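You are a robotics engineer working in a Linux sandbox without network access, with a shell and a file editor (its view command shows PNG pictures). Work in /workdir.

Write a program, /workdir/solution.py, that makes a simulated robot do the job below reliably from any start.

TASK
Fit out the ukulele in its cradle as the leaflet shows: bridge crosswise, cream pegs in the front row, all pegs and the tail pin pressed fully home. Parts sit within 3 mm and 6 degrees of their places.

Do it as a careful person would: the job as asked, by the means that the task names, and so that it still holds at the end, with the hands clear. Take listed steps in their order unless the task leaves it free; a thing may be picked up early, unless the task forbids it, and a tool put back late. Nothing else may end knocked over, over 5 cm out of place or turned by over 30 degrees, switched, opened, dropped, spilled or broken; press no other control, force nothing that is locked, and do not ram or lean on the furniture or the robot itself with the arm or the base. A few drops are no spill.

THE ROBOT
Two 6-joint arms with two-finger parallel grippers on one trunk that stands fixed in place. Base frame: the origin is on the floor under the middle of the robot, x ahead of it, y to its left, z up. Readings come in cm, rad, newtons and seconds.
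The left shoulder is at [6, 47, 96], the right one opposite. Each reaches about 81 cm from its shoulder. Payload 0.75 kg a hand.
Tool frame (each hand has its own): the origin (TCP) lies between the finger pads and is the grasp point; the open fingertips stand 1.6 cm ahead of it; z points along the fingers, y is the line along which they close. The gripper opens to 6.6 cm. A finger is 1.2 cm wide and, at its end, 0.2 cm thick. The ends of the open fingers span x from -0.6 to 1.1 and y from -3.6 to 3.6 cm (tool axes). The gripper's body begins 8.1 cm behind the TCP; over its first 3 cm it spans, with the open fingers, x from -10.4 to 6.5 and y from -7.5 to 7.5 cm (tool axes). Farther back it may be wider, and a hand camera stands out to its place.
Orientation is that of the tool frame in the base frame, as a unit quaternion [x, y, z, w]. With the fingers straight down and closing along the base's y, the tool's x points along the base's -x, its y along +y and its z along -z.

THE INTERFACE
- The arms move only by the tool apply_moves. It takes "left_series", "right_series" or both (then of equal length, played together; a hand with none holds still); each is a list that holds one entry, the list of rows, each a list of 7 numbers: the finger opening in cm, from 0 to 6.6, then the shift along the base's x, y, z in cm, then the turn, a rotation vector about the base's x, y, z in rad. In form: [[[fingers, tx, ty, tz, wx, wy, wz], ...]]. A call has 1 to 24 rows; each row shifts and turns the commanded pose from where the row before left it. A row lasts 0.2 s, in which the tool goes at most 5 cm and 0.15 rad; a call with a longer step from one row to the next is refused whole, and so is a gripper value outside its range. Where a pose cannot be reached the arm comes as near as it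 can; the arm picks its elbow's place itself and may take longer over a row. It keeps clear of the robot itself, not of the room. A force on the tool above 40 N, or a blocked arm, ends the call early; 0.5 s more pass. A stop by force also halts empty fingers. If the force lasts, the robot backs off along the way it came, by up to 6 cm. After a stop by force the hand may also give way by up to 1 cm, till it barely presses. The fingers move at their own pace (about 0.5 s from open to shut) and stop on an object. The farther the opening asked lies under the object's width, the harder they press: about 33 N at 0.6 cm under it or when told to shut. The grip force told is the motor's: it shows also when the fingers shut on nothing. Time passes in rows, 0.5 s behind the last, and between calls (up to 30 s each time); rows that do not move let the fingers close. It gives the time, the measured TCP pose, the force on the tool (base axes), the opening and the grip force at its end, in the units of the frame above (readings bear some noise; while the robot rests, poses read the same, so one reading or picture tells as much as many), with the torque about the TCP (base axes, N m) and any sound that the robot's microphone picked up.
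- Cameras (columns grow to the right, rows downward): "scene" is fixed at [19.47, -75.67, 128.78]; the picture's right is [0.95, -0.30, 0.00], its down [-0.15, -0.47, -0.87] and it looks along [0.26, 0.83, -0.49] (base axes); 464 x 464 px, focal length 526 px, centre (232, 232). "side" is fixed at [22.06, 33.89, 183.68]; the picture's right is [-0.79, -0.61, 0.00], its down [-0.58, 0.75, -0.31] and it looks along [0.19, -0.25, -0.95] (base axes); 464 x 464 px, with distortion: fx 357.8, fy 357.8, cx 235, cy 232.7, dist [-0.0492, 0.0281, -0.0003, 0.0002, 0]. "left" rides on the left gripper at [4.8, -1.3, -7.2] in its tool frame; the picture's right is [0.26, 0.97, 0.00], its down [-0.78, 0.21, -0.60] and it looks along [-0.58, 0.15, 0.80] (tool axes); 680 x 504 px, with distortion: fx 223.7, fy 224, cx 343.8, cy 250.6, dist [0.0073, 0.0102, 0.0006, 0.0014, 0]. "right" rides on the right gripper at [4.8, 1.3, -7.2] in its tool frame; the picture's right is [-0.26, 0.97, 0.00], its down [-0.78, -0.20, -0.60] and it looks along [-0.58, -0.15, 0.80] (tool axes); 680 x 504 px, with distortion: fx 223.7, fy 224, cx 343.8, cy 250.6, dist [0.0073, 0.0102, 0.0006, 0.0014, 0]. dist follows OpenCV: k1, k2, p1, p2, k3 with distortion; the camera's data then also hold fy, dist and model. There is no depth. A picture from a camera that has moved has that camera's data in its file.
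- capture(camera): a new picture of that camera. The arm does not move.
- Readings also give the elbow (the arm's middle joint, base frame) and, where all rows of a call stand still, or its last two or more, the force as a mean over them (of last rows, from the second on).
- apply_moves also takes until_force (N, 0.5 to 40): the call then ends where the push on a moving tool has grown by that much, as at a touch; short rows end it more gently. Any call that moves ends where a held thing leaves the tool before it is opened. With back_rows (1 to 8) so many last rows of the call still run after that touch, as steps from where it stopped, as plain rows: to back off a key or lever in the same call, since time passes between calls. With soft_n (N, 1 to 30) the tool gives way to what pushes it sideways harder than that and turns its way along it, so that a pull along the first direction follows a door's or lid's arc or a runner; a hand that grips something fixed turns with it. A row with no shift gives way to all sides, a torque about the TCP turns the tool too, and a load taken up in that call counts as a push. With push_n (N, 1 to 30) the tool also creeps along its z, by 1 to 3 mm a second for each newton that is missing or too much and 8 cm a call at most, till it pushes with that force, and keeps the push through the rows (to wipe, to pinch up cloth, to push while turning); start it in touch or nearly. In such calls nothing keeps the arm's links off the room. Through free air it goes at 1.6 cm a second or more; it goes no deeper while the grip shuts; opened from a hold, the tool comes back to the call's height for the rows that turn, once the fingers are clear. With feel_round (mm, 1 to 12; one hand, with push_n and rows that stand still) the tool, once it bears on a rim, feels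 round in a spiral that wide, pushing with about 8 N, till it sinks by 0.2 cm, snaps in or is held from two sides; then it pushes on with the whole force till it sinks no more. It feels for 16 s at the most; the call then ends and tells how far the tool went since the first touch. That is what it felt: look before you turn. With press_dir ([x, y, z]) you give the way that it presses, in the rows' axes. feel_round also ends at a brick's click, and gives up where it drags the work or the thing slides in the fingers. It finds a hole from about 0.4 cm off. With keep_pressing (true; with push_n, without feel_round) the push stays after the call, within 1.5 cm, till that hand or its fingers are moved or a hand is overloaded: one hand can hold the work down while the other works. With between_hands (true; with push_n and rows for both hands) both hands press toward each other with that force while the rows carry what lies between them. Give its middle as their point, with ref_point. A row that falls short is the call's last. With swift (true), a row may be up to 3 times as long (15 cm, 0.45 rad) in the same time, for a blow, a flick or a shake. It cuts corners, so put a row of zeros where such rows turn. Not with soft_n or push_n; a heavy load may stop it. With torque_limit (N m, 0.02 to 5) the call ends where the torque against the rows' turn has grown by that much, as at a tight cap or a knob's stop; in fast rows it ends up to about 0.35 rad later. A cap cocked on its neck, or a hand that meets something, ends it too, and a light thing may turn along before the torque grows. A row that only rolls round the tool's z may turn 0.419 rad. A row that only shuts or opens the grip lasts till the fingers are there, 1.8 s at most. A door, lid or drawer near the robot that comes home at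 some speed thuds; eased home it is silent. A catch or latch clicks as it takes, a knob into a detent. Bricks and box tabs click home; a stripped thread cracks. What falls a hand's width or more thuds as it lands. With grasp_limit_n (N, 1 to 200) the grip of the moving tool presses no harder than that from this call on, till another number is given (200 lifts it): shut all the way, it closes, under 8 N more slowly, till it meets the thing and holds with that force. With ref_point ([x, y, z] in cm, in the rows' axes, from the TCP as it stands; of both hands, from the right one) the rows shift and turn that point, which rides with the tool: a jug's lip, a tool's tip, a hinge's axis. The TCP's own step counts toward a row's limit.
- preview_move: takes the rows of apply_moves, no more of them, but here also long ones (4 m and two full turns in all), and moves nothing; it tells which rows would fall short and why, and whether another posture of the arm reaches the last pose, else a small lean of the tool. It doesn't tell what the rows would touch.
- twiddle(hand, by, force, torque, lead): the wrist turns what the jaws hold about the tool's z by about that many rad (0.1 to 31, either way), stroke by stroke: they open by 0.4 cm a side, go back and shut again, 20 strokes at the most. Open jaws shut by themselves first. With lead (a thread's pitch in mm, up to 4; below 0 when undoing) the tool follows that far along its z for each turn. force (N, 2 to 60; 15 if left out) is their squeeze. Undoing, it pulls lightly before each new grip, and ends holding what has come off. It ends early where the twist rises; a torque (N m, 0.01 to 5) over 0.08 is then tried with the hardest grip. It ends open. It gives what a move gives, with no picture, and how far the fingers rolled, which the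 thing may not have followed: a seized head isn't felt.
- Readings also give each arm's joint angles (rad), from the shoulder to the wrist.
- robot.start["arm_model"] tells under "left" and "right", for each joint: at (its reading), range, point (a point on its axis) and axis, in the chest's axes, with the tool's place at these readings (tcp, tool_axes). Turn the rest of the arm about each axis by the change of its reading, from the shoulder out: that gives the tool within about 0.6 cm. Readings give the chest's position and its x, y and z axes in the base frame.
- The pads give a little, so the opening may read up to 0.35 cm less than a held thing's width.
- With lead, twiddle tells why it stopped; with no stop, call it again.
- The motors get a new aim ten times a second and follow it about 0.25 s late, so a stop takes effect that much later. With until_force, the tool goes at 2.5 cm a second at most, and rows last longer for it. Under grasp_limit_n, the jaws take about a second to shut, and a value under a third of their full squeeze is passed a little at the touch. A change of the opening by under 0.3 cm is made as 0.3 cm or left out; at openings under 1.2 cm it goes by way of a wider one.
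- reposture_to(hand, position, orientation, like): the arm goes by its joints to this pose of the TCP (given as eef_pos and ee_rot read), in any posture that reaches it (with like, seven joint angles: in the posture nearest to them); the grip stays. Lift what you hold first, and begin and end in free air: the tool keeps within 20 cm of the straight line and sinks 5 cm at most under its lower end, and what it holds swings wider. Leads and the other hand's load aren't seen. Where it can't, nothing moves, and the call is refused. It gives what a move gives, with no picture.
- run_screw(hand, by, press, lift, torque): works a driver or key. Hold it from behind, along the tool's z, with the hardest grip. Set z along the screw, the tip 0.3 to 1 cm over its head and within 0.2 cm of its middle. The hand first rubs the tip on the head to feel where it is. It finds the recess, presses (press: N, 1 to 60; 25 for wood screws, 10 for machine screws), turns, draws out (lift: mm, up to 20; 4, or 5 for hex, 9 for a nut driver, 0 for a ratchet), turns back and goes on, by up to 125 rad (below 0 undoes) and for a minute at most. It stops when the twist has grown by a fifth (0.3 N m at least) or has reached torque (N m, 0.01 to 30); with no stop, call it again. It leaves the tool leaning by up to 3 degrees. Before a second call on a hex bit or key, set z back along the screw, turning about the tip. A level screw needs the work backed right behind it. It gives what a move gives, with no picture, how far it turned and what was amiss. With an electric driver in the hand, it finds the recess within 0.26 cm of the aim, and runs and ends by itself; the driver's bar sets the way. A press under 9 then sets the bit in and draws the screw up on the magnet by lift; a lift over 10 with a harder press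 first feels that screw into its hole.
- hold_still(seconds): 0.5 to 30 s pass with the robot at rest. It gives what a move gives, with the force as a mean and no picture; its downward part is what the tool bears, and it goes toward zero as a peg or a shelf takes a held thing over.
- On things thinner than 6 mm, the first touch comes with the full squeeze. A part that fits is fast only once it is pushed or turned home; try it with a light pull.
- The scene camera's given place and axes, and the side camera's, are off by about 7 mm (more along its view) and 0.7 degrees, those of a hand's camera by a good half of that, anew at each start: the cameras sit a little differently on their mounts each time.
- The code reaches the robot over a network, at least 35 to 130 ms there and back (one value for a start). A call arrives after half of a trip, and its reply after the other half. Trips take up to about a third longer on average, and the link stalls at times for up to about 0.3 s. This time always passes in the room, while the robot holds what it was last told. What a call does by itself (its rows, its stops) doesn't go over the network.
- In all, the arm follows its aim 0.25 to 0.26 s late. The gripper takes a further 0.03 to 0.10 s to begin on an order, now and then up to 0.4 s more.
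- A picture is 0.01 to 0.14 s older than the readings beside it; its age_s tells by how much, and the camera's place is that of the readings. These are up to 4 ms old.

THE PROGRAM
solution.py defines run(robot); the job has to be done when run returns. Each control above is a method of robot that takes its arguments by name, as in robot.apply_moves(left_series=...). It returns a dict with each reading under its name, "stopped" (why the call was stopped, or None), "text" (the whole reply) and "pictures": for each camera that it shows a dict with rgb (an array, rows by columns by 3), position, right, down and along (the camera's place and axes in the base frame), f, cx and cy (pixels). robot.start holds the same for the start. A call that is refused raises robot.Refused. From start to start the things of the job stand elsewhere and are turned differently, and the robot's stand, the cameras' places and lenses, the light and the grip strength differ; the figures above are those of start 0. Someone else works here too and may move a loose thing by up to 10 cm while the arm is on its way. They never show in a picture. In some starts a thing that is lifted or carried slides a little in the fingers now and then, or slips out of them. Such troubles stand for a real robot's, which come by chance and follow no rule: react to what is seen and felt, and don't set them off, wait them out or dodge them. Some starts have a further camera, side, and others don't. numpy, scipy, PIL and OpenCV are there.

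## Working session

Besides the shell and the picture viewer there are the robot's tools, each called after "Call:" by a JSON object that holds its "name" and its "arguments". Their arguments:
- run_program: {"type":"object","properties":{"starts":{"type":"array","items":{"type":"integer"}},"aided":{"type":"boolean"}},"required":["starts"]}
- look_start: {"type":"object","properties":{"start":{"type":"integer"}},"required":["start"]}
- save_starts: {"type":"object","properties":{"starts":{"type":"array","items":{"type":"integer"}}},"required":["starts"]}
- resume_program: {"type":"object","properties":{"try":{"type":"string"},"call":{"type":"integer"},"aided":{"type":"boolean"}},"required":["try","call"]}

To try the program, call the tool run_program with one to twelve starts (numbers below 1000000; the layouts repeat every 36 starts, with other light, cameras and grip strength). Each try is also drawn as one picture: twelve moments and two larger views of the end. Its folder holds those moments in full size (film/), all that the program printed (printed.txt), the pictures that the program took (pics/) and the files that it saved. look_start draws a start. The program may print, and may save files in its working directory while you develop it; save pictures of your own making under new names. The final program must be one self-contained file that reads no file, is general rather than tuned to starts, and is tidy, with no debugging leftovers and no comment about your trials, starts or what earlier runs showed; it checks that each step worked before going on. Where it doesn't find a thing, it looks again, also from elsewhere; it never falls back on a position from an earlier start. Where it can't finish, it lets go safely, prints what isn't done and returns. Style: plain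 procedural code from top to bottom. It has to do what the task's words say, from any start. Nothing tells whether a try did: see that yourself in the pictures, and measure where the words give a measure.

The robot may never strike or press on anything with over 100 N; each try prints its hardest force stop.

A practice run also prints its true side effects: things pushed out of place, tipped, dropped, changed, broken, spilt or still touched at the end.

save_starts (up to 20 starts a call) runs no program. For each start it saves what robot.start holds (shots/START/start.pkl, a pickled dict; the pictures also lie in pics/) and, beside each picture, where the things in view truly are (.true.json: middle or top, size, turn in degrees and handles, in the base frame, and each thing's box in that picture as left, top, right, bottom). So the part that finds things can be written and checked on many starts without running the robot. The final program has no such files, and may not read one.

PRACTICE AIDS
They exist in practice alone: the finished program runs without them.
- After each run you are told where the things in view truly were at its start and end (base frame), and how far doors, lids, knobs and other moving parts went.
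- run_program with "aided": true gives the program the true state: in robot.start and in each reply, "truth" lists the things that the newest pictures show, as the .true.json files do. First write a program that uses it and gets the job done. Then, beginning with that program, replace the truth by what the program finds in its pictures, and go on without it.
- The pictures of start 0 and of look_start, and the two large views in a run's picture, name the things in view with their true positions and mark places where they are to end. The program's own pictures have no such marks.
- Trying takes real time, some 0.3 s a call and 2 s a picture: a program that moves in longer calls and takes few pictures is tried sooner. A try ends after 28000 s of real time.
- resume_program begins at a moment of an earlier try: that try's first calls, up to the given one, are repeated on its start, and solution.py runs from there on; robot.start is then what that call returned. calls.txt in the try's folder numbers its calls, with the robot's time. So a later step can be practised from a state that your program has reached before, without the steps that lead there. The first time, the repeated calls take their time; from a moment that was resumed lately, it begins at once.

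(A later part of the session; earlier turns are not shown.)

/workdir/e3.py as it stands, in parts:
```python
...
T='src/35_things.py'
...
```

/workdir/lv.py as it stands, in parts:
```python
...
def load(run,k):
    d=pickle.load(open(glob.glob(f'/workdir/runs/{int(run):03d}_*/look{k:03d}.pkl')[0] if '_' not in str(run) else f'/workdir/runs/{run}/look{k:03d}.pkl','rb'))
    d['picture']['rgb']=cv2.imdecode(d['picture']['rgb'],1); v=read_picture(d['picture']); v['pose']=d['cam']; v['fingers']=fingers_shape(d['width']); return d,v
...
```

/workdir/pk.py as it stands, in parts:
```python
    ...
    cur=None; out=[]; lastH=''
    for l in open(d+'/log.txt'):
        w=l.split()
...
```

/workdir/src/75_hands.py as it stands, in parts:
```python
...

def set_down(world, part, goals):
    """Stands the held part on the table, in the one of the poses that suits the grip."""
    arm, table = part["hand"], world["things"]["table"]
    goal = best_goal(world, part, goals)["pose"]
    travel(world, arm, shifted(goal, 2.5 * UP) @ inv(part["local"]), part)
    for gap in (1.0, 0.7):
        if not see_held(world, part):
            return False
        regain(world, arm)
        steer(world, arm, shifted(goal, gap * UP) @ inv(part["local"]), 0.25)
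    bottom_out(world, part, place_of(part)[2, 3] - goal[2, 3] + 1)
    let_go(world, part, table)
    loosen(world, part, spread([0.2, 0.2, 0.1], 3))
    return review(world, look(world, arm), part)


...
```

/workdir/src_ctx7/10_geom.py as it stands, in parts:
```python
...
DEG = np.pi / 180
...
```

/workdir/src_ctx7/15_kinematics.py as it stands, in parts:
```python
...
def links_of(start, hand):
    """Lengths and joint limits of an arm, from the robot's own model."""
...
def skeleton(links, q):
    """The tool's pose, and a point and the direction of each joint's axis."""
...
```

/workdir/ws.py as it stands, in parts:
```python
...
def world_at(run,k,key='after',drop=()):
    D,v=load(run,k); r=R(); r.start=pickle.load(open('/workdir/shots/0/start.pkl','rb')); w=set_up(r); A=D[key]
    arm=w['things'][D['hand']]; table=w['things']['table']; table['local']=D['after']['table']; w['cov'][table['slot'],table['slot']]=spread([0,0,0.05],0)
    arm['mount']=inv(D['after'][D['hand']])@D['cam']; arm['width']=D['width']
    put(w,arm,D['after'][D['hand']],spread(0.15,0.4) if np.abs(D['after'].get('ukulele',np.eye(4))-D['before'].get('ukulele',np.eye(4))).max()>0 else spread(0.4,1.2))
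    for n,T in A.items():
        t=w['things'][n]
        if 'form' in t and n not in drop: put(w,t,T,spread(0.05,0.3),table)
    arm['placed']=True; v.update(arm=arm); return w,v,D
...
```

View /workdir/v/a.png

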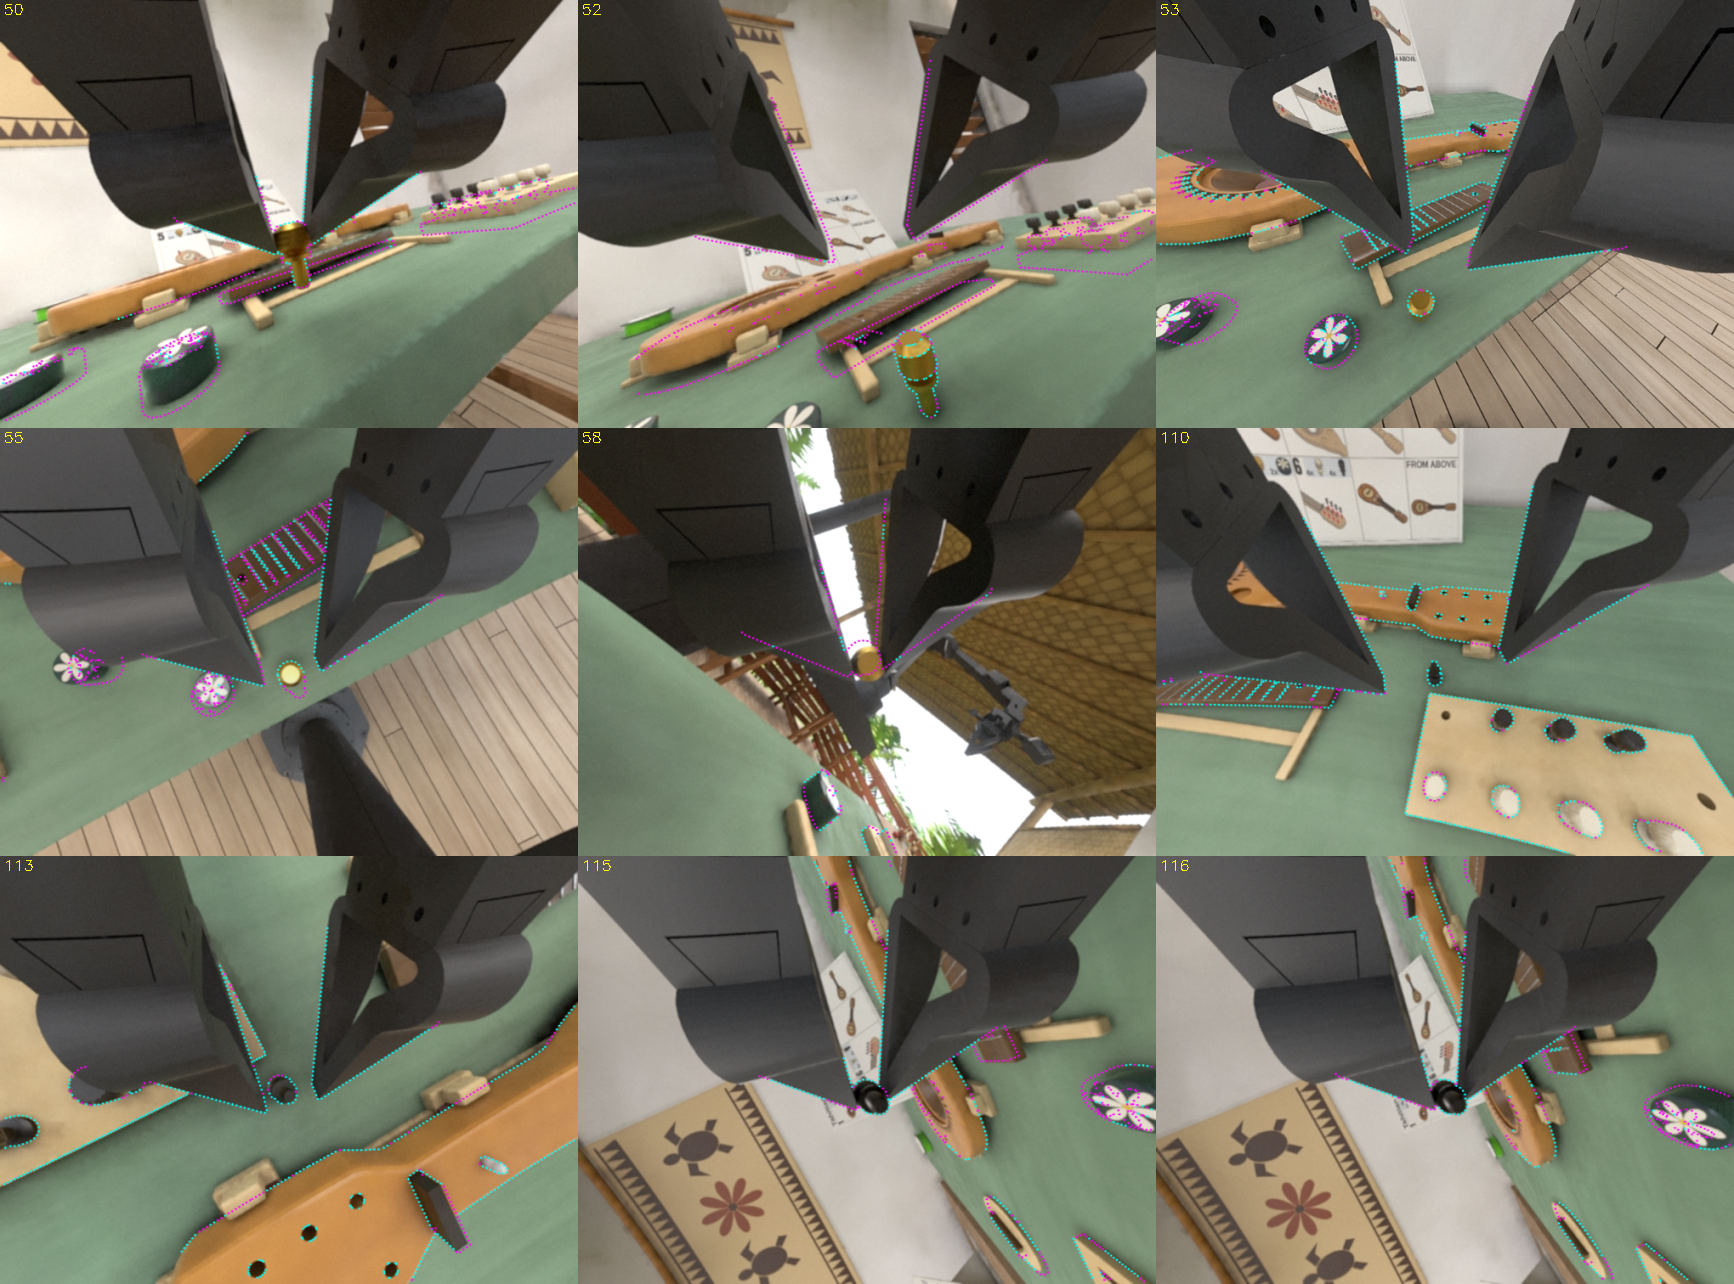

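```bash
cd /workdir; cat > t27.py <<'E'
from lv import *
import re
r=pickle.load(open('/workdir/shots/0/start.pkl','rb'))
for d in sorted(glob.glob('/workdir/runs/%03d_start*'%int(sys.argv[1]))):
    run=d.split('/')[-1]
    for l in open(d+'/log.txt'):
        w=l.split()
        if w[1] in('pick','set_down','enter'):
            k=int(w[0])-(w[1]=='set_down'); D=pickle.load(open(f'{d}/look{k:03d}.pkl','rb')); L=links_of(r,D['hand']); T,p,a=skeleton(L,D['q']); q=D['q']; tilt=np.arcsin(-T[2,0])/DEG
            if abs(q[3])>0.8 or abs(q[5])>1.6 or q[4]<0.6 or p[3][0]<24 or tilt<-15 or tilt>48:
                print(run[4:],re.sub(r'\[.*|cost.*','',l.strip())[:44].ljust(44),'tilt %3.0f wrist x %4.1f'%(tilt,p[3][0]),q[2:].round(1))
E
python3 t27.py 20; echo; python3 t27.py 19
```

```text
start0 8 pick nut False left                        tilt  26 wrist x 41.2 [ 1.8 -0.6  1.   2. ]
start0 13 pick nut True left                        tilt -35 wrist x 38.9 [ 1.7 -0.7  1.1 -1. ]
start0 16 set_down True                             tilt  58 wrist x 21.9 [ 1.  -1.2  1.1  1.9]
start0 19 pick nut True right                       tilt  39 wrist x 39.1 [ 1.7  1.1  0.6 -1.9]
start0 37 pick nut False right                      tilt  46 wrist x 45.6 [ 1.1 -0.8  0.7  1.3]
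start0 43 pick nut False right                      tilt  47 wrist x 59.0 [ 0.9  0.9  1.  -1.6]
start0 50 set_down True                             tilt  -6 wrist x 52.1 [0.5 0.1 1.4 2.1]
start0 51 pick nut False right                      tilt  44 wrist x 36.5 [ 1.6 -1.4  0.4  2.1]
start0 59 pick tail pin False right                 tilt -38 wrist x 40.5 [2.1 1.  0.8 0.9]
start0 63 pick tail pin True right                  tilt -31 wrist x 47.1 [ 1.7 -0.5  1.2 -0.9]
start0 63 set_down False                            tilt -30 wrist x 46.2 [ 1.7 -0.5  1.1 -0.8]
start0 68 pick tail pin True right                  tilt -26 wrist x 37.7 [ 2.2 -1.   0.4 -1.5]
start0 71 set_down True                             tilt  60 wrist x 20.1 [ 1.4 -1.2  1.1  2.2]
start0 85 pick medallion 1 False left               tilt  36 wrist x 31.2 [ 1.8 -0.8  0.9  2.1]
start0 89 pick medallion 1 True left                tilt  36 wrist x 31.6 [ 1.8 -0.8  1.   2.1]
start0 100 pick black peg 1 True right              tilt -26 wrist x 40.1 [ 1.5 -0.8  0.5 -2.5]
start0 104 enter ----- black peg 1 True 11          tilt  53 wrist x 55.3 [ 1.2  1.2  0.6 -1.7]
start0 142 pick black peg 2 True right              tilt -28 wrist x 43.8 [1.9 0.8 0.6 1.3]
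start0 146 enter ----- black peg 2 True 14          tilt  54 wrist x 59.3 [ 1.   1.1  0.9 -1.8]
start0 160 pick black peg 4 True right              tilt -23 wrist x 46.6 [1.8 0.6 0.8 1.2]
start0 163 set_down False                           tilt  36 wrist x 36.7 [ 1.2  0.7  0.4 -1.5]
start0 192 pick black peg 4 True left               tilt -24 wrist x 50.1 [0.9 0.1 1.7 0.3]
start0 195 set_down False                           tilt  59 wrist x 23.8 [ 1.2 -1.   1.4  2.2]
start0 275 pick cream peg 2 True right              tilt -30 wrist x 53.5 [1.1 0.2 1.6 0.3]
start0 279 enter ----- cream peg 2 True 12          tilt  54 wrist x 54.6 [ 1.3  1.3  0.8 -2. ]
start0 290 pick cream peg 4 False right             tilt -26 wrist x 45.7 [ 1.6 -0.3  1.3 -0.4]
start0 306 pick cream peg 4 True right              tilt -31 wrist x 57.6 [ 1.  -0.   1.7 -0.1]
start0 310 enter ----- cream peg 4 True 6           tilt  54 wrist x 59.3 [ 1.1  1.1  1.2 -2. ]
start15 12 pick nut False right                      tilt -36 wrist x 17.3 [ 1.4 -0.7  0.7 -1.9]
start15 15 pick nut False right                      tilt -36 wrist x 17.4 [ 1.4 -0.7  0.7 -1.9]
start15 18 pick nut False right                      tilt -36 wrist x 17.4 [ 1.4 -0.7  0.7 -1.9]
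start15 21 pick nut False right                      tilt -36 wrist x 17.4 [ 1.4 -0.7  0.7 -1.9]
start15 26 pick nut False right                      tilt -36 wrist x 17.6 [ 1.4 -0.7  0.7 -1.9]
start15 29 pick nut False right                      tilt -36 wrist x 17.5 [ 1.4 -0.7  0.7 -1.9]
start15 32 pick nut False right                      tilt -36 wrist x 17.3 [ 1.4 -0.7  0.7 -1.9]
start15 34 pick tail pin False right                 tilt  50 wrist x 42.0 [ 2.  -0.7  1.3  2.7]
start15 37 pick tail pin False right                 tilt -35 wrist x 43.6 [1.7 0.1 1.5 0.1]
start15 40 pick tail pin False right                 tilt  31 wrist x 36.1 [ 2.3 -0.9  0.7  2.1]
start15 45 pick tail pin True right                  tilt -24 wrist x 34.1 [ 2.3 -0.9  0.5 -1.1]
start15 50 pick tail pin True right                  tilt -21 wrist x 35.4 [ 2.3 -0.7  0.6 -1.2]
start15 53 set_down True                             tilt  60 wrist x 17.1 [ 1.2 -1.4  0.9  2. ]
start15 67 pick medallion 1 False left               tilt  48 wrist x 55.6 [ 1.3  1.   1.  -2. ]
start15 71 pick medallion 1 True left                tilt  43 wrist x 55.6 [ 1.3  0.9  1.  -1.8]
start15 82 pick black peg 1 False right              tilt   8 wrist x 38.2 [ 2.2  0.2  0.7 -1.8]
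start15 86 pick black peg 1 True right               tilt  37 wrist x 37.7 [ 2.2  1.1  0.7 -2.3]
start15 104 enter ----- black peg 1 True 97          tilt -36 wrist x 52.3 [1.6 0.8 1.  1.1]
start15 133 pick black peg 2 False right             tilt   9 wrist x 37.2 [ 2.2  0.2  0.7 -1.7]
start15 140 pick black peg 2 True right              tilt  12 wrist x 36.3 [ 2.3 -0.3  0.7  1.6]
start15 148 pick black peg 4 False right             tilt   9 wrist x 36.3 [ 2.2  0.2  0.8 -1.7]
start15 150 pick black peg 4 False right             tilt   9 wrist x 36.6 [ 2.2  0.2  0.8 -1.7]
start15 152 pick black peg 4 False right             tilt   9 wrist x 36.6 [ 2.2  0.2  0.8 -1.7]
start15 154 pick black peg 4 False right             tilt   9 wrist x 36.7 [ 2.2  0.2  0.8 -1.7]
start15 156 pick black peg 4 False right             tilt   9 wrist x 36.5 [ 2.2  0.2  0.8 -1.7]
start15 158 pick black peg 4 False right             tilt   9 wrist x 36.6 [ 2.2  0.2  0.8 -1.7]
start15 160 pick black peg 4 False right             tilt   9 wrist x 36.6 [ 2.2  0.2  0.8 -1.7]
start15 162 pick black peg 4 False right             tilt   9 wrist x 36.6 [ 2.2  0.2  0.8 -1.7]
start15 164 pick black peg 4 False right             tilt   9 wrist x 36.6 [ 2.2  0.2  0.8 -1.7]
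start15 166 pick black peg 4 False right             tilt   9 wrist x 36.7 [ 2.2  0.2  0.8 -1.7]
start15 178 pick cream peg 1 False right             tilt  11 wrist x 30.0 [ 2.4 -0.3  0.6  1.8]
start15 195 pick cream peg 1 False right             tilt   9 wrist x 31.3 [ 2.4  0.2  0.7 -1.9]
start15 212 pick cream peg 1 False right             tilt   9 wrist x 31.4 [ 2.4  0.3  0.7 -1.9]
start15 228 pick cream peg 1 False right             tilt   9 wrist x 31.2 [ 2.4  0.2  0.8 -1.9]
start15 231 pick cream peg 1 True right              tilt  10 wrist x 32.5 [ 2.4  0.2  0.8 -2.3]
start15 239 pick cream peg 2 False right             tilt   9 wrist x 32.5 [ 2.4  0.3  0.6 -2. ]
start15 246 pick cream peg 2 True right              tilt  28 wrist x 29.6 [ 2.5  0.8  0.7 -2.2]
start15 252 enter ----- cream peg 2 True 26          tilt -55 wrist x 53.1 [1.5 0.9 1.4 0.7]
start15 255 pick cream peg 4 False right             tilt   9 wrist x 31.1 [ 2.4  0.2  0.7 -2. ]
start15 257 pick cream peg 4 False right             tilt   8 wrist x 32.0 [ 2.4  0.2  0.8 -2. ]
start15 259 pick cream peg 4 False right             tilt   8 wrist x 32.0 [ 2.4  0.2  0.8 -2. ]
start15 261 pick cream peg 4 False right             tilt   8 wrist x 31.9 [ 2.4  0.2  0.8 -2. ]
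start15 263 pick cream peg 4 False right             tilt   8 wrist x 32.2 [ 2.4  0.2  0.8 -2. ]
start15 265 pick cream peg 4 False right             tilt   8 wrist x 32.0 [ 2.4  0.2  0.8 -2. ]
start15 267 pick cream peg 4 False right             tilt   8 wrist x 32.1 [ 2.4  0.2  0.8 -2. ]
start15 269 pick cream peg 4 False right             tilt   9 wrist x 31.8 [ 2.4  0.2  0.8 -2. ]
start15 271 pick cream peg 4 False right             tilt   9 wrist x 32.0 [ 2.4  0.2  0.8 -2. ]
start15 273 pick cream peg 4 False right             tilt   8 wrist x 32.1 [ 2.4  0.2  0.8 -2. ]
start3 16 set_down True                             tilt  13 wrist x 38.8 [ 1.5 -0.3  0.9  1.7]
start3 20 pick nut True left                        tilt -35 wrist x 50.9 [1.4 0.6 1.3 0.9]
start3 23 set_down True                             tilt  61 wrist x 22.4 [ 1.7 -1.6  0.9  2.4]
start3 32 enter ----- nut True 19                   tilt  32 wrist x 45.2 [ 1.6 -0.7  0.5  1. ]
start3 37 pick tail pin False right                 tilt   9 wrist x 38.6 [ 2.2  0.2  0.7 -1.8]
start3 40 pick tail pin False right                 tilt -27 wrist x 38.9 [ 2.2 -0.8  0.4 -1.8]
start3 49 pick tail pin True right                  tilt -29 wrist x 59.8 [ 1.1 -0.2  1.6 -0.3]
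start3 52 set_down True                             tilt  61 wrist x 15.9 [ 1.3 -1.2  1.2  2.2]
start3 57 pick tail pin True right                  tilt -30 wrist x 43.4 [1.1 0.5 1.3 0.8]
start3 60 set_down False                            tilt  16 wrist x 37.9 [1.8 1.9 1.4 2.2]
start3 61 pick tail pin False left                  tilt -33 wrist x 21.7 [ 1.5 -0.7  0.7 -2.3]
start3 98 pick medallion 1 False right              tilt  45 wrist x 30.0 [ 1.1 -0.7  0.4  0.9]
start3 102 pick medallion 1 True right              tilt  45 wrist x 29.5 [ 1.1 -0.7  0.4  0.9]
start3 106 enter ----- medallion 1 True 12          tilt  38 wrist x 49.6 [ 0.9  0.1  0.6 -0.2]
start3 114 pick black peg 1 True right              tilt -40 wrist x 33.2 [ 2.1 -1.5  0.5 -1. ]
start3 117 set_down False                           tilt  -4 wrist x 20.6 [ 2.  -2.7  1.5 -1.6]
start3 118 pick black peg 1 False right             tilt -22 wrist x 45.3 [0.6 0.4 1.8 0.8]
start3 122 pick black peg 1 False left              tilt  60 wrist x 12.3 [ 1.3 -1.3  1.1  2.1]
start3 200 pick black peg 4 True right              tilt -28 wrist x 43.4 [2.  1.  0.7 1.7]
start3 204 enter ----- black peg 4 True 10          tilt  54 wrist x 58.6 [ 1.2  1.   1.4 -2.1]
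start5 16 set_down True                             tilt  16 wrist x 37.9 [ 1.5 -0.4  1.   1.8]
start5 18 pick nut False left                       tilt  10 wrist x 40.3 [ 1.5 -0.2  1.1  1.6]
start5 21 pick nut True right                       tilt  46 wrist x 30.7 [ 0.9 -0.4  0.4  0.6]
start5 27 enter ----- nut True 36                   tilt -38 wrist x 55.5 [1.4 0.8 1.  1.3]
start5 32 pick tail pin False right                 tilt   9 wrist x 38.3 [ 2.2  0.2  0.7 -1.7]
start5 36 pick medallion 1 False right              tilt  47 wrist x 27.1 [ 1.2 -1.1  0.7  1.6]
start5 39 pick medallion 1 False right              tilt  51 wrist x 25.0 [ 1.3 -1.2  0.7  1.8]
start5 42 pick medallion 1 True right               tilt  44 wrist x 44.4 [ 1.2  1.   0.8 -1.7]
start5 67 enter ----- medallion 1 False 199         tilt  50 wrist x 48.8 [ 1.2  1.5  0.4 -1.4]
start5 70 set_down False                            tilt  58 wrist x 44.4 [ 1.3  1.4  0.8 -2.1]
start5 73 pick medallion 1 True right               tilt  47 wrist x 25.4 [ 1.3 -1.1  0.8  1.7]
start5 77 enter ----- medallion 1 True 9            tilt  40 wrist x 48.8 [ 0.9  0.   0.5 -0.1]
start5 96 pick black peg 2 True right               tilt  36 wrist x 40.2 [ 1.9 -1.1  0.8  1.8]
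start5 119 enter ----- black peg 2 False 176        tilt -34 wrist x 56.7 [1.3 0.7 1.  1.3]
start5 122 set_down True                            tilt  48 wrist x 37.3 [ 2.  -1.5  0.9  2.2]
start5 125 pick black peg 2 True right              tilt -21 wrist x 43.9 [ 1.9 -0.7  0.8 -1.9]
start5 129 enter ----- black peg 2 True 10          tilt  58 wrist x 57.8 [ 1.3  1.1  1.3 -2.2]
start5 146 pick black peg 4 False right             tilt -21 wrist x 42.4 [ 1.7 -0.8  0.9 -0.2]
start5 149 pick black peg 4 True right              tilt -26 wrist x 58.6 [1.2 0.4 1.4 0.3]
start5 153 enter ----- black peg 4 True 9           tilt  53 wrist x 57.8 [ 1.3  1.   1.3 -2.2]
start5 157 pick cream peg 1 False right             tilt   8 wrist x 37.0 [ 2.1  0.2  0.7 -1.6]
start5 175 pick cream peg 1 True right              tilt -28 wrist x 50.4 [1.5 0.1 1.4 0. ]
start5 179 enter ----- cream peg 1 True 13          tilt  56 wrist x 44.6 [ 1.3 -1.   1.4  2.1]
start5 191 pick cream peg 2 True right              tilt  49 wrist x 53.3 [ 1.5  0.3  1.7 -2.8]
start5 195 enter ----- cream peg 2 True 10          tilt -33 wrist x 56.7 [1.3 0.6 1.2 1.1]
start5 199 pick cream peg 4 False right             tilt   9 wrist x 36.5 [ 2.3  0.2  0.7 -1.9]
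start5 203 pick cream peg 4 True right              tilt -28 wrist x 45.2 [1.9 0.9 0.5 1.9]
start5 207 enter ----- cream peg 4 True 9           tilt  53 wrist x 57.9 [ 1.3  0.8  1.5 -2.3]

start1 15 pick fretboard False left                 tilt  35 wrist x 44.0 [ 1.9  0.9  0.8 -1.8]
start1 18 pick fretboard True right                 tilt  41 wrist x 46.8 [ 1.1  0.8  0.7 -1.3]
start1 41 enter ----- fretboard False 194           tilt  56 wrist x 57.0 [ 1.   1.2  0.8 -2. ]
start1 44 set_down False                            tilt  49 wrist x 47.1 [ 1.2  1.2  0.7 -1.7]
start1 49 pick fretboard True right                 tilt  40 wrist x 46.6 [ 1.2  0.8  0.7 -1.3]
start1 71 enter ----- fretboard False 208           tilt  55 wrist x 58.4 [ 0.9  1.2  0.9 -1.9]
start1 74 set_down True                             tilt  61 wrist x 45.9 [ 1.3  1.6  0.7 -2.2]
start1 77 pick fretboard True right                 tilt  41 wrist x 46.6 [ 1.2  0.8  0.7 -1.3]
start1 114 set_down True                            tilt  47 wrist x 49.1 [ 1.1  1.1  0.8 -1.6]
start1 118 pick fretboard True right                tilt  43 wrist x 51.7 [ 0.9  0.9  1.  -1.3]
start1 122 enter ----- fretboard True 13            tilt  46 wrist x 58.5 [ 0.8  0.9  0.9 -1.6]
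start1 130 pick nut True left                       tilt  22 wrist x 41.0 [ 2.   0.6  0.8 -2. ]
start1 136 pick nut True right                      tilt  43 wrist x 45.7 [ 1.2  0.9  0.6 -1.4]
start1 212 pick medallion 1 True left               tilt  35 wrist x 46.2 [ 1.8 -0.8  1.   2.1]
start1 226 enter ----- medallion 2 True 60          tilt  29 wrist x 50.6 [ 1.3  0.   0.5 -0. ]
start10 8 pick soundboard True left                  tilt  31 wrist x 51.5 [ 1.4 -0.6  1.1  1.9]
start10 24 pick nut True left                        tilt  12 wrist x 37.6 [ 2.1 -0.3  0.7  1.8]
start10 43 pick saddle True left                     tilt  30 wrist x 48.8 [ 1.6  0.2  1.4 -2.8]
start10 70 pick medallion 1 True left                tilt  50 wrist x 57.0 [ 1.3  0.8  1.5 -2.3]
start10 89 enter ----- medallion 1 False 165         tilt  65 wrist x 45.0 [ 1.3  2.6  0.3 -2.7]
start10 92 set_down False                            tilt  65 wrist x 61.4 [ 0.9  0.9  1.8 -2.3]
start10 97 pick medallion 1 True left                tilt  50 wrist x 55.6 [ 1.4  0.9  1.3 -2.2]
start10 100 enter ----- medallion 1 True 14          tilt  43 wrist x 48.1 [ 0.9  0.1  0.4 -0.2]
start10 160 pick cream peg 2 True right              tilt   8 wrist x 36.1 [ 2.2 -0.2  0.8  1.7]
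start10 168 pick cream peg 3 True right              tilt  12 wrist x 37.5 [ 2.2  0.3  0.7 -1.7]
start10 176 pick cream peg 4 True right              tilt   9 wrist x 36.8 [ 2.2 -0.2  0.7  1.7]
start11 8 pick soundboard True left                  tilt  28 wrist x 59.1 [ 1.2  0.6  1.1 -1.7]
start11 24 pick nut True left                        tilt  10 wrist x 42.3 [ 2.  -0.3  0.7  1.7]
start11 40 pick saddle True left                     tilt  33 wrist x 49.6 [ 1.5  0.2  1.4 -2.8]
start11 105 pick tail pin False right                tilt -31 wrist x 34.5 [2.  1.1 0.5 1.8]
start11 124 pick tail pin False right                tilt -26 wrist x 33.5 [2.1 1.  0.5 2.1]
start11 162 pick medallion 1 True right              tilt  43 wrist x 29.2 [ 1.1 -0.9  1.   1.7]
start11 171 pick medallion 2 True left               tilt  33 wrist x 44.2 [ 1.7  0.7  1.  -2.1]
start11 224 pick cream peg 2 True right              tilt   8 wrist x 35.8 [ 2.2 -0.2  0.7  1.7]
start11 232 pick cream peg 3 True right              tilt  11 wrist x 37.4 [ 2.2  0.3  0.7 -1.7]
start11 243 pick cream peg 4 True right              tilt   8 wrist x 36.6 [ 2.2 -0.2  0.7  1.6]
start2 8 pick soundboard True left                  tilt  17 wrist x 55.0 [ 1.4  0.4  1.  -1.7]
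start2 15 pick fretboard True left                  tilt  34 wrist x 40.2 [ 1.8  0.9  0.5 -1.7]
start2 24 pick nut True left                        tilt  27 wrist x 45.6 [ 1.9  0.7  0.8 -1.9]
start2 73 pick saddle True left                     tilt  31 wrist x 43.1 [ 2.   0.7  0.9 -2.2]
start2 101 pick medallion 1 True left               tilt  27 wrist x 34.3 [ 1.9 -0.7  0.8  2.2]
start2 108 pick medallion 2 True left               tilt  17 wrist x 43.9 [ 2.  -0.4  0.7  1.8]
start4 8 pick soundboard True left                  tilt  29 wrist x 59.3 [ 1.1  0.2  1.6 -2.7]
start4 12 pick soundboard True left                 tilt  29 wrist x 58.9 [ 1.1  0.2  1.6 -2.7]
start4 44 pick saddle True left                     tilt  29 wrist x 48.1 [ 1.6  0.2  1.4 -2.8]
start4 83 pick medallion 1 True left                tilt  49 wrist x 58.5 [ 1.2  1.1  0.8 -1.8]
start4 86 enter ----- medallion 1 False 24          tilt  45 wrist x 47.8 [ 0.9  0.   0.4 -0.1]
start4 92 pick medallion 1 True left                tilt  50 wrist x 58.4 [ 1.2  1.1  0.8 -1.8]
start4 95 enter ----- medallion 1 True 18           tilt  47 wrist x 47.5 [ 1.   0.1  0.3 -0.1]
start4 99 pick medallion 2 True right               tilt  34 wrist x 35.0 [ 1.  -0.2  0.6  0.4]
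start4 146 pick cream peg 2 True right              tilt   9 wrist x 36.3 [ 2.2 -0.2  0.8  1.7]
start4 154 pick cream peg 3 True right              tilt  11 wrist x 37.5 [ 2.2  0.3  0.7 -1.7]
start4 162 pick cream peg 4 True right              tilt   9 wrist x 36.9 [ 2.2 -0.2  0.7  1.6]
start6 33 pick saddle True left                     tilt  30 wrist x 48.8 [ 1.6  0.2  1.4 -2.9]
start6 65 pick medallion 1 False left               tilt  50 wrist x 56.2 [ 1.3  0.9  1.3 -2.4]
start6 68 pick medallion 1 False left               tilt  51 wrist x 56.0 [ 1.4  0.9  1.3 -2.4]
start6 71 pick medallion 1 False left               tilt  51 wrist x 55.8 [ 1.4  0.9  1.3 -2.4]
start6 74 pick medallion 1 False left               tilt  51 wrist x 55.9 [ 1.4  0.9  1.3 -2.4]
start6 77 pick medallion 1 False left               tilt  51 wrist x 55.8 [ 1.4  0.9  1.3 -2.4]
start6 80 pick medallion 1 False left               tilt  51 wrist x 55.8 [ 1.4  0.9  1.3 -2.4]
start6 83 pick medallion 1 False left               tilt  50 wrist x 55.9 [ 1.4  0.9  1.3 -2.4]
start6 87 pick medallion 1 True left                tilt  51 wrist x 55.8 [ 1.4  0.9  1.3 -2.3]
start6 90 enter ----- medallion 1 True 10           tilt  42 wrist x 49.0 [ 0.8  0.1  0.5 -0.3]
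start6 94 pick medallion 2 True right               tilt  32 wrist x 29.6 [ 1.9 -0.8  0.9  2.1]
start6 105 set_down True                            tilt  17 wrist x 34.0 [ 1.9 -0.5  0.7  1.7]
start6 108 pick medallion 2 True right              tilt  28 wrist x 30.7 [ 1.9 -0.7  0.8  2. ]
start6 152 pick cream peg 1 True right              tilt  12 wrist x 37.8 [ 2.1  0.3  0.7 -1.7]
start6 160 pick cream peg 2 True right              tilt   8 wrist x 35.3 [ 2.2 -0.2  0.7  1.6]
start6 171 pick cream peg 3 True right              tilt   8 wrist x 35.9 [ 2.2 -0.2  0.7  1.8]
start6 179 pick cream peg 4 True right              tilt   8 wrist x 35.9 [ 2.3 -0.2  0.7  1.6]
start7 47 pick saddle True left                     tilt  31 wrist x 48.8 [ 1.6  0.2  1.4 -2.8]
start7 75 pick medallion 1 True left                tilt  53 wrist x 29.7 [ 1.3 -0.8  1.4  2.3]
start7 78 enter ----- medallion 1 True 18           tilt  44 wrist x 47.8 [ 0.9  0.1  0.4 -0.2]
start7 82 pick medallion 2 True left                tilt  34 wrist x 44.6 [ 1.9  0.7  1.  -2.4]
start7 87 enter ----- medallion 2 True 35           tilt  41 wrist x 43.1 [ 1.2 -0.   0.3 -0. ]
start7 129 pick cream peg 1 True right              tilt   9 wrist x 35.2 [ 2.1 -0.2  0.8  1.6]
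start7 151 pick cream peg 3 True right              tilt  11 wrist x 37.5 [ 2.2  0.3  0.7 -1.7]
start7 159 pick cream peg 4 True right              tilt   9 wrist x 36.7 [ 2.2 -0.2  0.7  1.7]
start9 10 pick soundboard True left                 tilt  28 wrist x 46.4 [ 1.7 -0.7  0.7  1.6]
start9 37 pick saddle True left                     tilt  34 wrist x 50.6 [ 1.5  0.3  1.5 -2.8]
start9 48 pick tail pin True right                  tilt   9 wrist x 39.5 [ 2.1  0.2  0.8 -1.6]
start9 71 pick medallion 1 True right               tilt  47 wrist x 22.7 [ 1.8 -0.8  1.2  2.5]
start9 74 enter ----- medallion 1 True 20           tilt  38 wrist x 49.7 [ 0.9  0.1  0.6 -0.1]
start9 78 pick medallion 2 True left                tilt  39 wrist x 23.2 [ 2.  -0.8  1.   2.4]
start9 143 pick cream peg 3 True right              tilt  10 wrist x 37.6 [ 2.2  0.3  0.7 -1.7]
start9 151 pick cream peg 4 True right              tilt  10 wrist x 36.7 [ 2.2 -0.3  0.7  1.7]
```

```bash
cd /workdir && ls && wc -l src/* && cat b.sh && cat dev/hooks.py
```

```text
b.sh
crops.py
dev
dv.py
e1.py
e2.py
e3.py
e4.py
e5.py
e6.py
e7.py
e8.py
ed.py
eng.py
eng0.py
explib.py
hu.py
lg.sh
lv.py
m1.py
m10.py
m2.py
m3.py
m4.py
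m5.py
m6.py
m7.py
m8.py
m9.py
mont.py
pics
pins.pkl
pk.py
plot.py
runs
shots
sm.py
solution.py
src
src_ctx5
src_ctx6
src_ctx7
start0
t.py
t1.py
t10.py
t11.py
t12.py
t13.py
t14.py
t15.py
t16.py
t17.py
t18.py
t19.py
t2.py
t20.py
t21.py
t22.py
t23.py
t24.py
t25.py
t26.py
t27.py
t3.py
t4.py
t5.py
t6.py
t6b.py
t7.py
t8.py
t9.py
uk.pkl
v
ws.py
    6 src/00_head.py
   74 src/10_geom.py
   57 src/15_kinematics.py
   66 src/20_shapes.py
  263 src/30_vision.py
  125 src/35_things.py
  245 src/40_scene.py
  188 src/50_arm.py
  143 src/60_plan.py
   95 src/70_survey.py
  365 src/75_hands.py
   62 src/80_job.py
 1689 total
#!/bin/bash
cd /workdir; cat src/*.py "$@" > solution.py; python3 -m pyflakes solution.py 2>/dev/null | head; python3 -c "import ast;ast.parse(open('solution.py').read())"


import pickle, time, traceback
LOG, MOVES, CLOCK, BUDGET = [], [], [0.0], dict(looks=330, wall=2600)
_look, _fit, _run = look, fit, run
OUT = open("log.txt", "w")
def fmt(a):
    return " ".join(str(np.round(x, 2).tolist() if isinstance(x, np.ndarray) else round(float(x), 2) if isinstance(x, (float, np.floating)) else x) for x in a)
def say(*a):
    OUT.write("%d " % (len(LOG) - 1) + fmt(a) + "\n"); OUT.flush()
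def snapshot(world):
    return {n: place_of(t) for n, t in world["things"].items() if known(t)}
def close_log(world):
    if LOG and "after" not in LOG[-1]:
        LOG[-1]["after"] = snapshot(world); LOG[-1]["cam"] = LOG[-1].pop("view")["pose"]
        pickle.dump(LOG[-1], open("look%03d.pkl" % (len(LOG) - 1), "wb")); LOG[-1] = dict(after=0)
class Spy:
    def __init__(s, robot): s.robot, s.start, s.Refused, s.calls = robot, robot.start, robot.Refused, 0
    def __getattr__(s, name):
        def call(**k):
            r = getattr(s.robot, name)(**k); s.last = r; s.calls += 1; CLOCK[0] = r.get("time", CLOCK[0])
            extra = {k: v for k, v in r.items() if not k.startswith(("left_", "right_", "chest")) and k not in ("text", "pictures", "time", "truth", "taken", "stops so far") and "allow a turn" not in k and v is not None}
            if extra: say("call", s.calls, name, str(extra)[:300])
            return r
        return call
def look(world, arm):
    close_log(world)
    if len(LOG) > BUDGET["looks"] or time.time() - T0 > BUDGET["wall"]: raise RuntimeError("budget")
    LOG.append(dict(fits=[], hand=arm["name"], width=arm["width"], before=snapshot(world), call=world["robot"].calls))
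    view = _look(world, arm); r = world["robot"].last
    pic = dict(r["pictures"][arm["name"]]); pic["rgb"] = cv2.imencode(".png", pic["rgb"])[1]
    LOG[-1].update(picture=pic, view=view, q=arm["q"], truth=r.get("truth"))
    return view
def fit(view, form, T, cov, others=(), start=None, tries=3):
    f = _fit(view, form, T, cov, others, start, tries)
    if LOG and "fits" in LOG[-1]:
        kind = [k for k, v in KINDS.items() if v["form"] is form]
        LOG[-1]["fits"].append((kind[0] if kind else "fingers", T, cov, f))
    return f
_send, SENDS = send, []
def send(world, arm, aims, **o):
    close_log(world)
    r = _send(world, arm, aims, **o); SENDS.append((len(LOG), arm["name"], arm["aim"], arm["q"], len(aims))); arm["force"] = np.array(world["robot"].last[arm["name"] + "_contact_force"])
    return r
def shares():
    return " ".join("%s %.2f/%d" % (k[:3], f["share"], f["count"]) for k, _, _, f in LOG[-1].get("fits", [])[-3:])
_follow = follow
def follow(world, arm, path, free=True, newtons=0):
    rec = dict(hand=arm["name"], q0=arm["q"], aim0=arm["aim"], path=np.array(path), lags=arm["lags"].copy(), free=free, newtons=newtons, look=len(LOG), astray=arm["astray"])
    r = _follow(world, arm, path, free, newtons)
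    MOVES.append(dict(rec, q=arm["q"], aim=arm["aim"], ran=r, force=arm["force"], links=arm["links"]))
    return r
def where(part):
    if not known(part) or not known(part["host"]): return ["?"]
    S = seat_of(part, part["depth"]); d = twist_to(S, place_of(part)); o = outward(part["hand"], S); B = np.array([o, np.cross(UP, o), UP])
    if part["kind"] in ("nut", "saddle"): B = np.array([np.sign(S[0, 0]) * S[:3, 0], np.sign(S[1, 1]) * S[:3, 1], UP])
    return ["%+.2f %+.2f" % tuple((B @ d[:3])[:2]), "h %+.2f %+.2f" % (over_rim(part).min(), over_rim(part).max()), "r %+.1f %+.1f %+.1f" % tuple(B @ d[3:] / DEG)]
def traced(name, tell):
    inner = globals()[name]
    def outer(world, *a, **k):
        c = world["robot"].calls; r = inner(world, *a, **k); say(name, *tell(r, world["robot"].calls - c, *a)); return r
    globals()[name] = outer
traced("see_held", lambda r, n, p: [*where(p), "F", p["hand"]["force"].round(0).astype(int), "w", p["hand"]["width"], (inv(p["hand"]["local"]) @ place_of(p))[:3, 3], shares()])
traced("see_standing", lambda r, n, a, p: [r, place_of(p)[:3, 3] if known(p) else None, shares()])
traced("line_up", lambda r, n, p, *a: [n, *where(p)])
traced("sink", lambda r, n, p, by, *a: [by, *where(p), p["hand"]["force"].round(0).astype(int)])
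traced("inspect", lambda r, n, v, p: [p["name"], r, "proud", proud(p), *where(p), shares()])
traced("enter", lambda r, n, p, c: ["-----", p["name"], r, n])
traced("push_in", lambda r, n, p: [n, *where(p)])
traced("press", lambda r, n, p, f: [f])
traced("pick", lambda r, n, p, pl: [p["name"], r, pl["arm"]["name"], "cost", pl["cost"], "w", pl["width"], "tilt", np.arcsin(-(pl["goal"] @ pl["grip"])[2, 0]) / DEG, "relay" in pl])
traced("set_down", lambda r, n, p, g: [r, g[0]["pose"][:3, 3], place_of(p)[:3, 3] if known(p) else None, lean(place_of(p)) if known(p) else None, shares()])
traced("find", lambda r, n, p: [p["name"], r, *([place_of(p)[:3, 3], lean(place_of(p))] if r else [])])
traced("survey", lambda r, n, *a: [n])
traced("fit_part", lambda r, n, p: ["=====", p["name"], r, n, "calls; now", WORLD[0]["robot"].calls, "t", CLOCK[0], "cpu", time.process_time(), "wall", time.time() - T0])
WORLD, T0, _set_up = [], time.time(), set_up
def set_up(robot):
    WORLD.append(_set_up(Spy(robot))); return WORLD[0]
def run(robot):
    try: _run(robot)
    except Exception: print(traceback.format_exc()[-500:] if "budget" not in traceback.format_exc() else "budget")
    close_log(WORLD[0]); pickle.dump(MOVES, open("moves.pkl", "wb")); pickle.dump(SENDS, open("sends.pkl", "wb"))
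    print(len(LOG), "looks", WORLD[0]["robot"].calls, "calls", round(CLOCK[0]), "s; wall", round(time.time() - T0))
```

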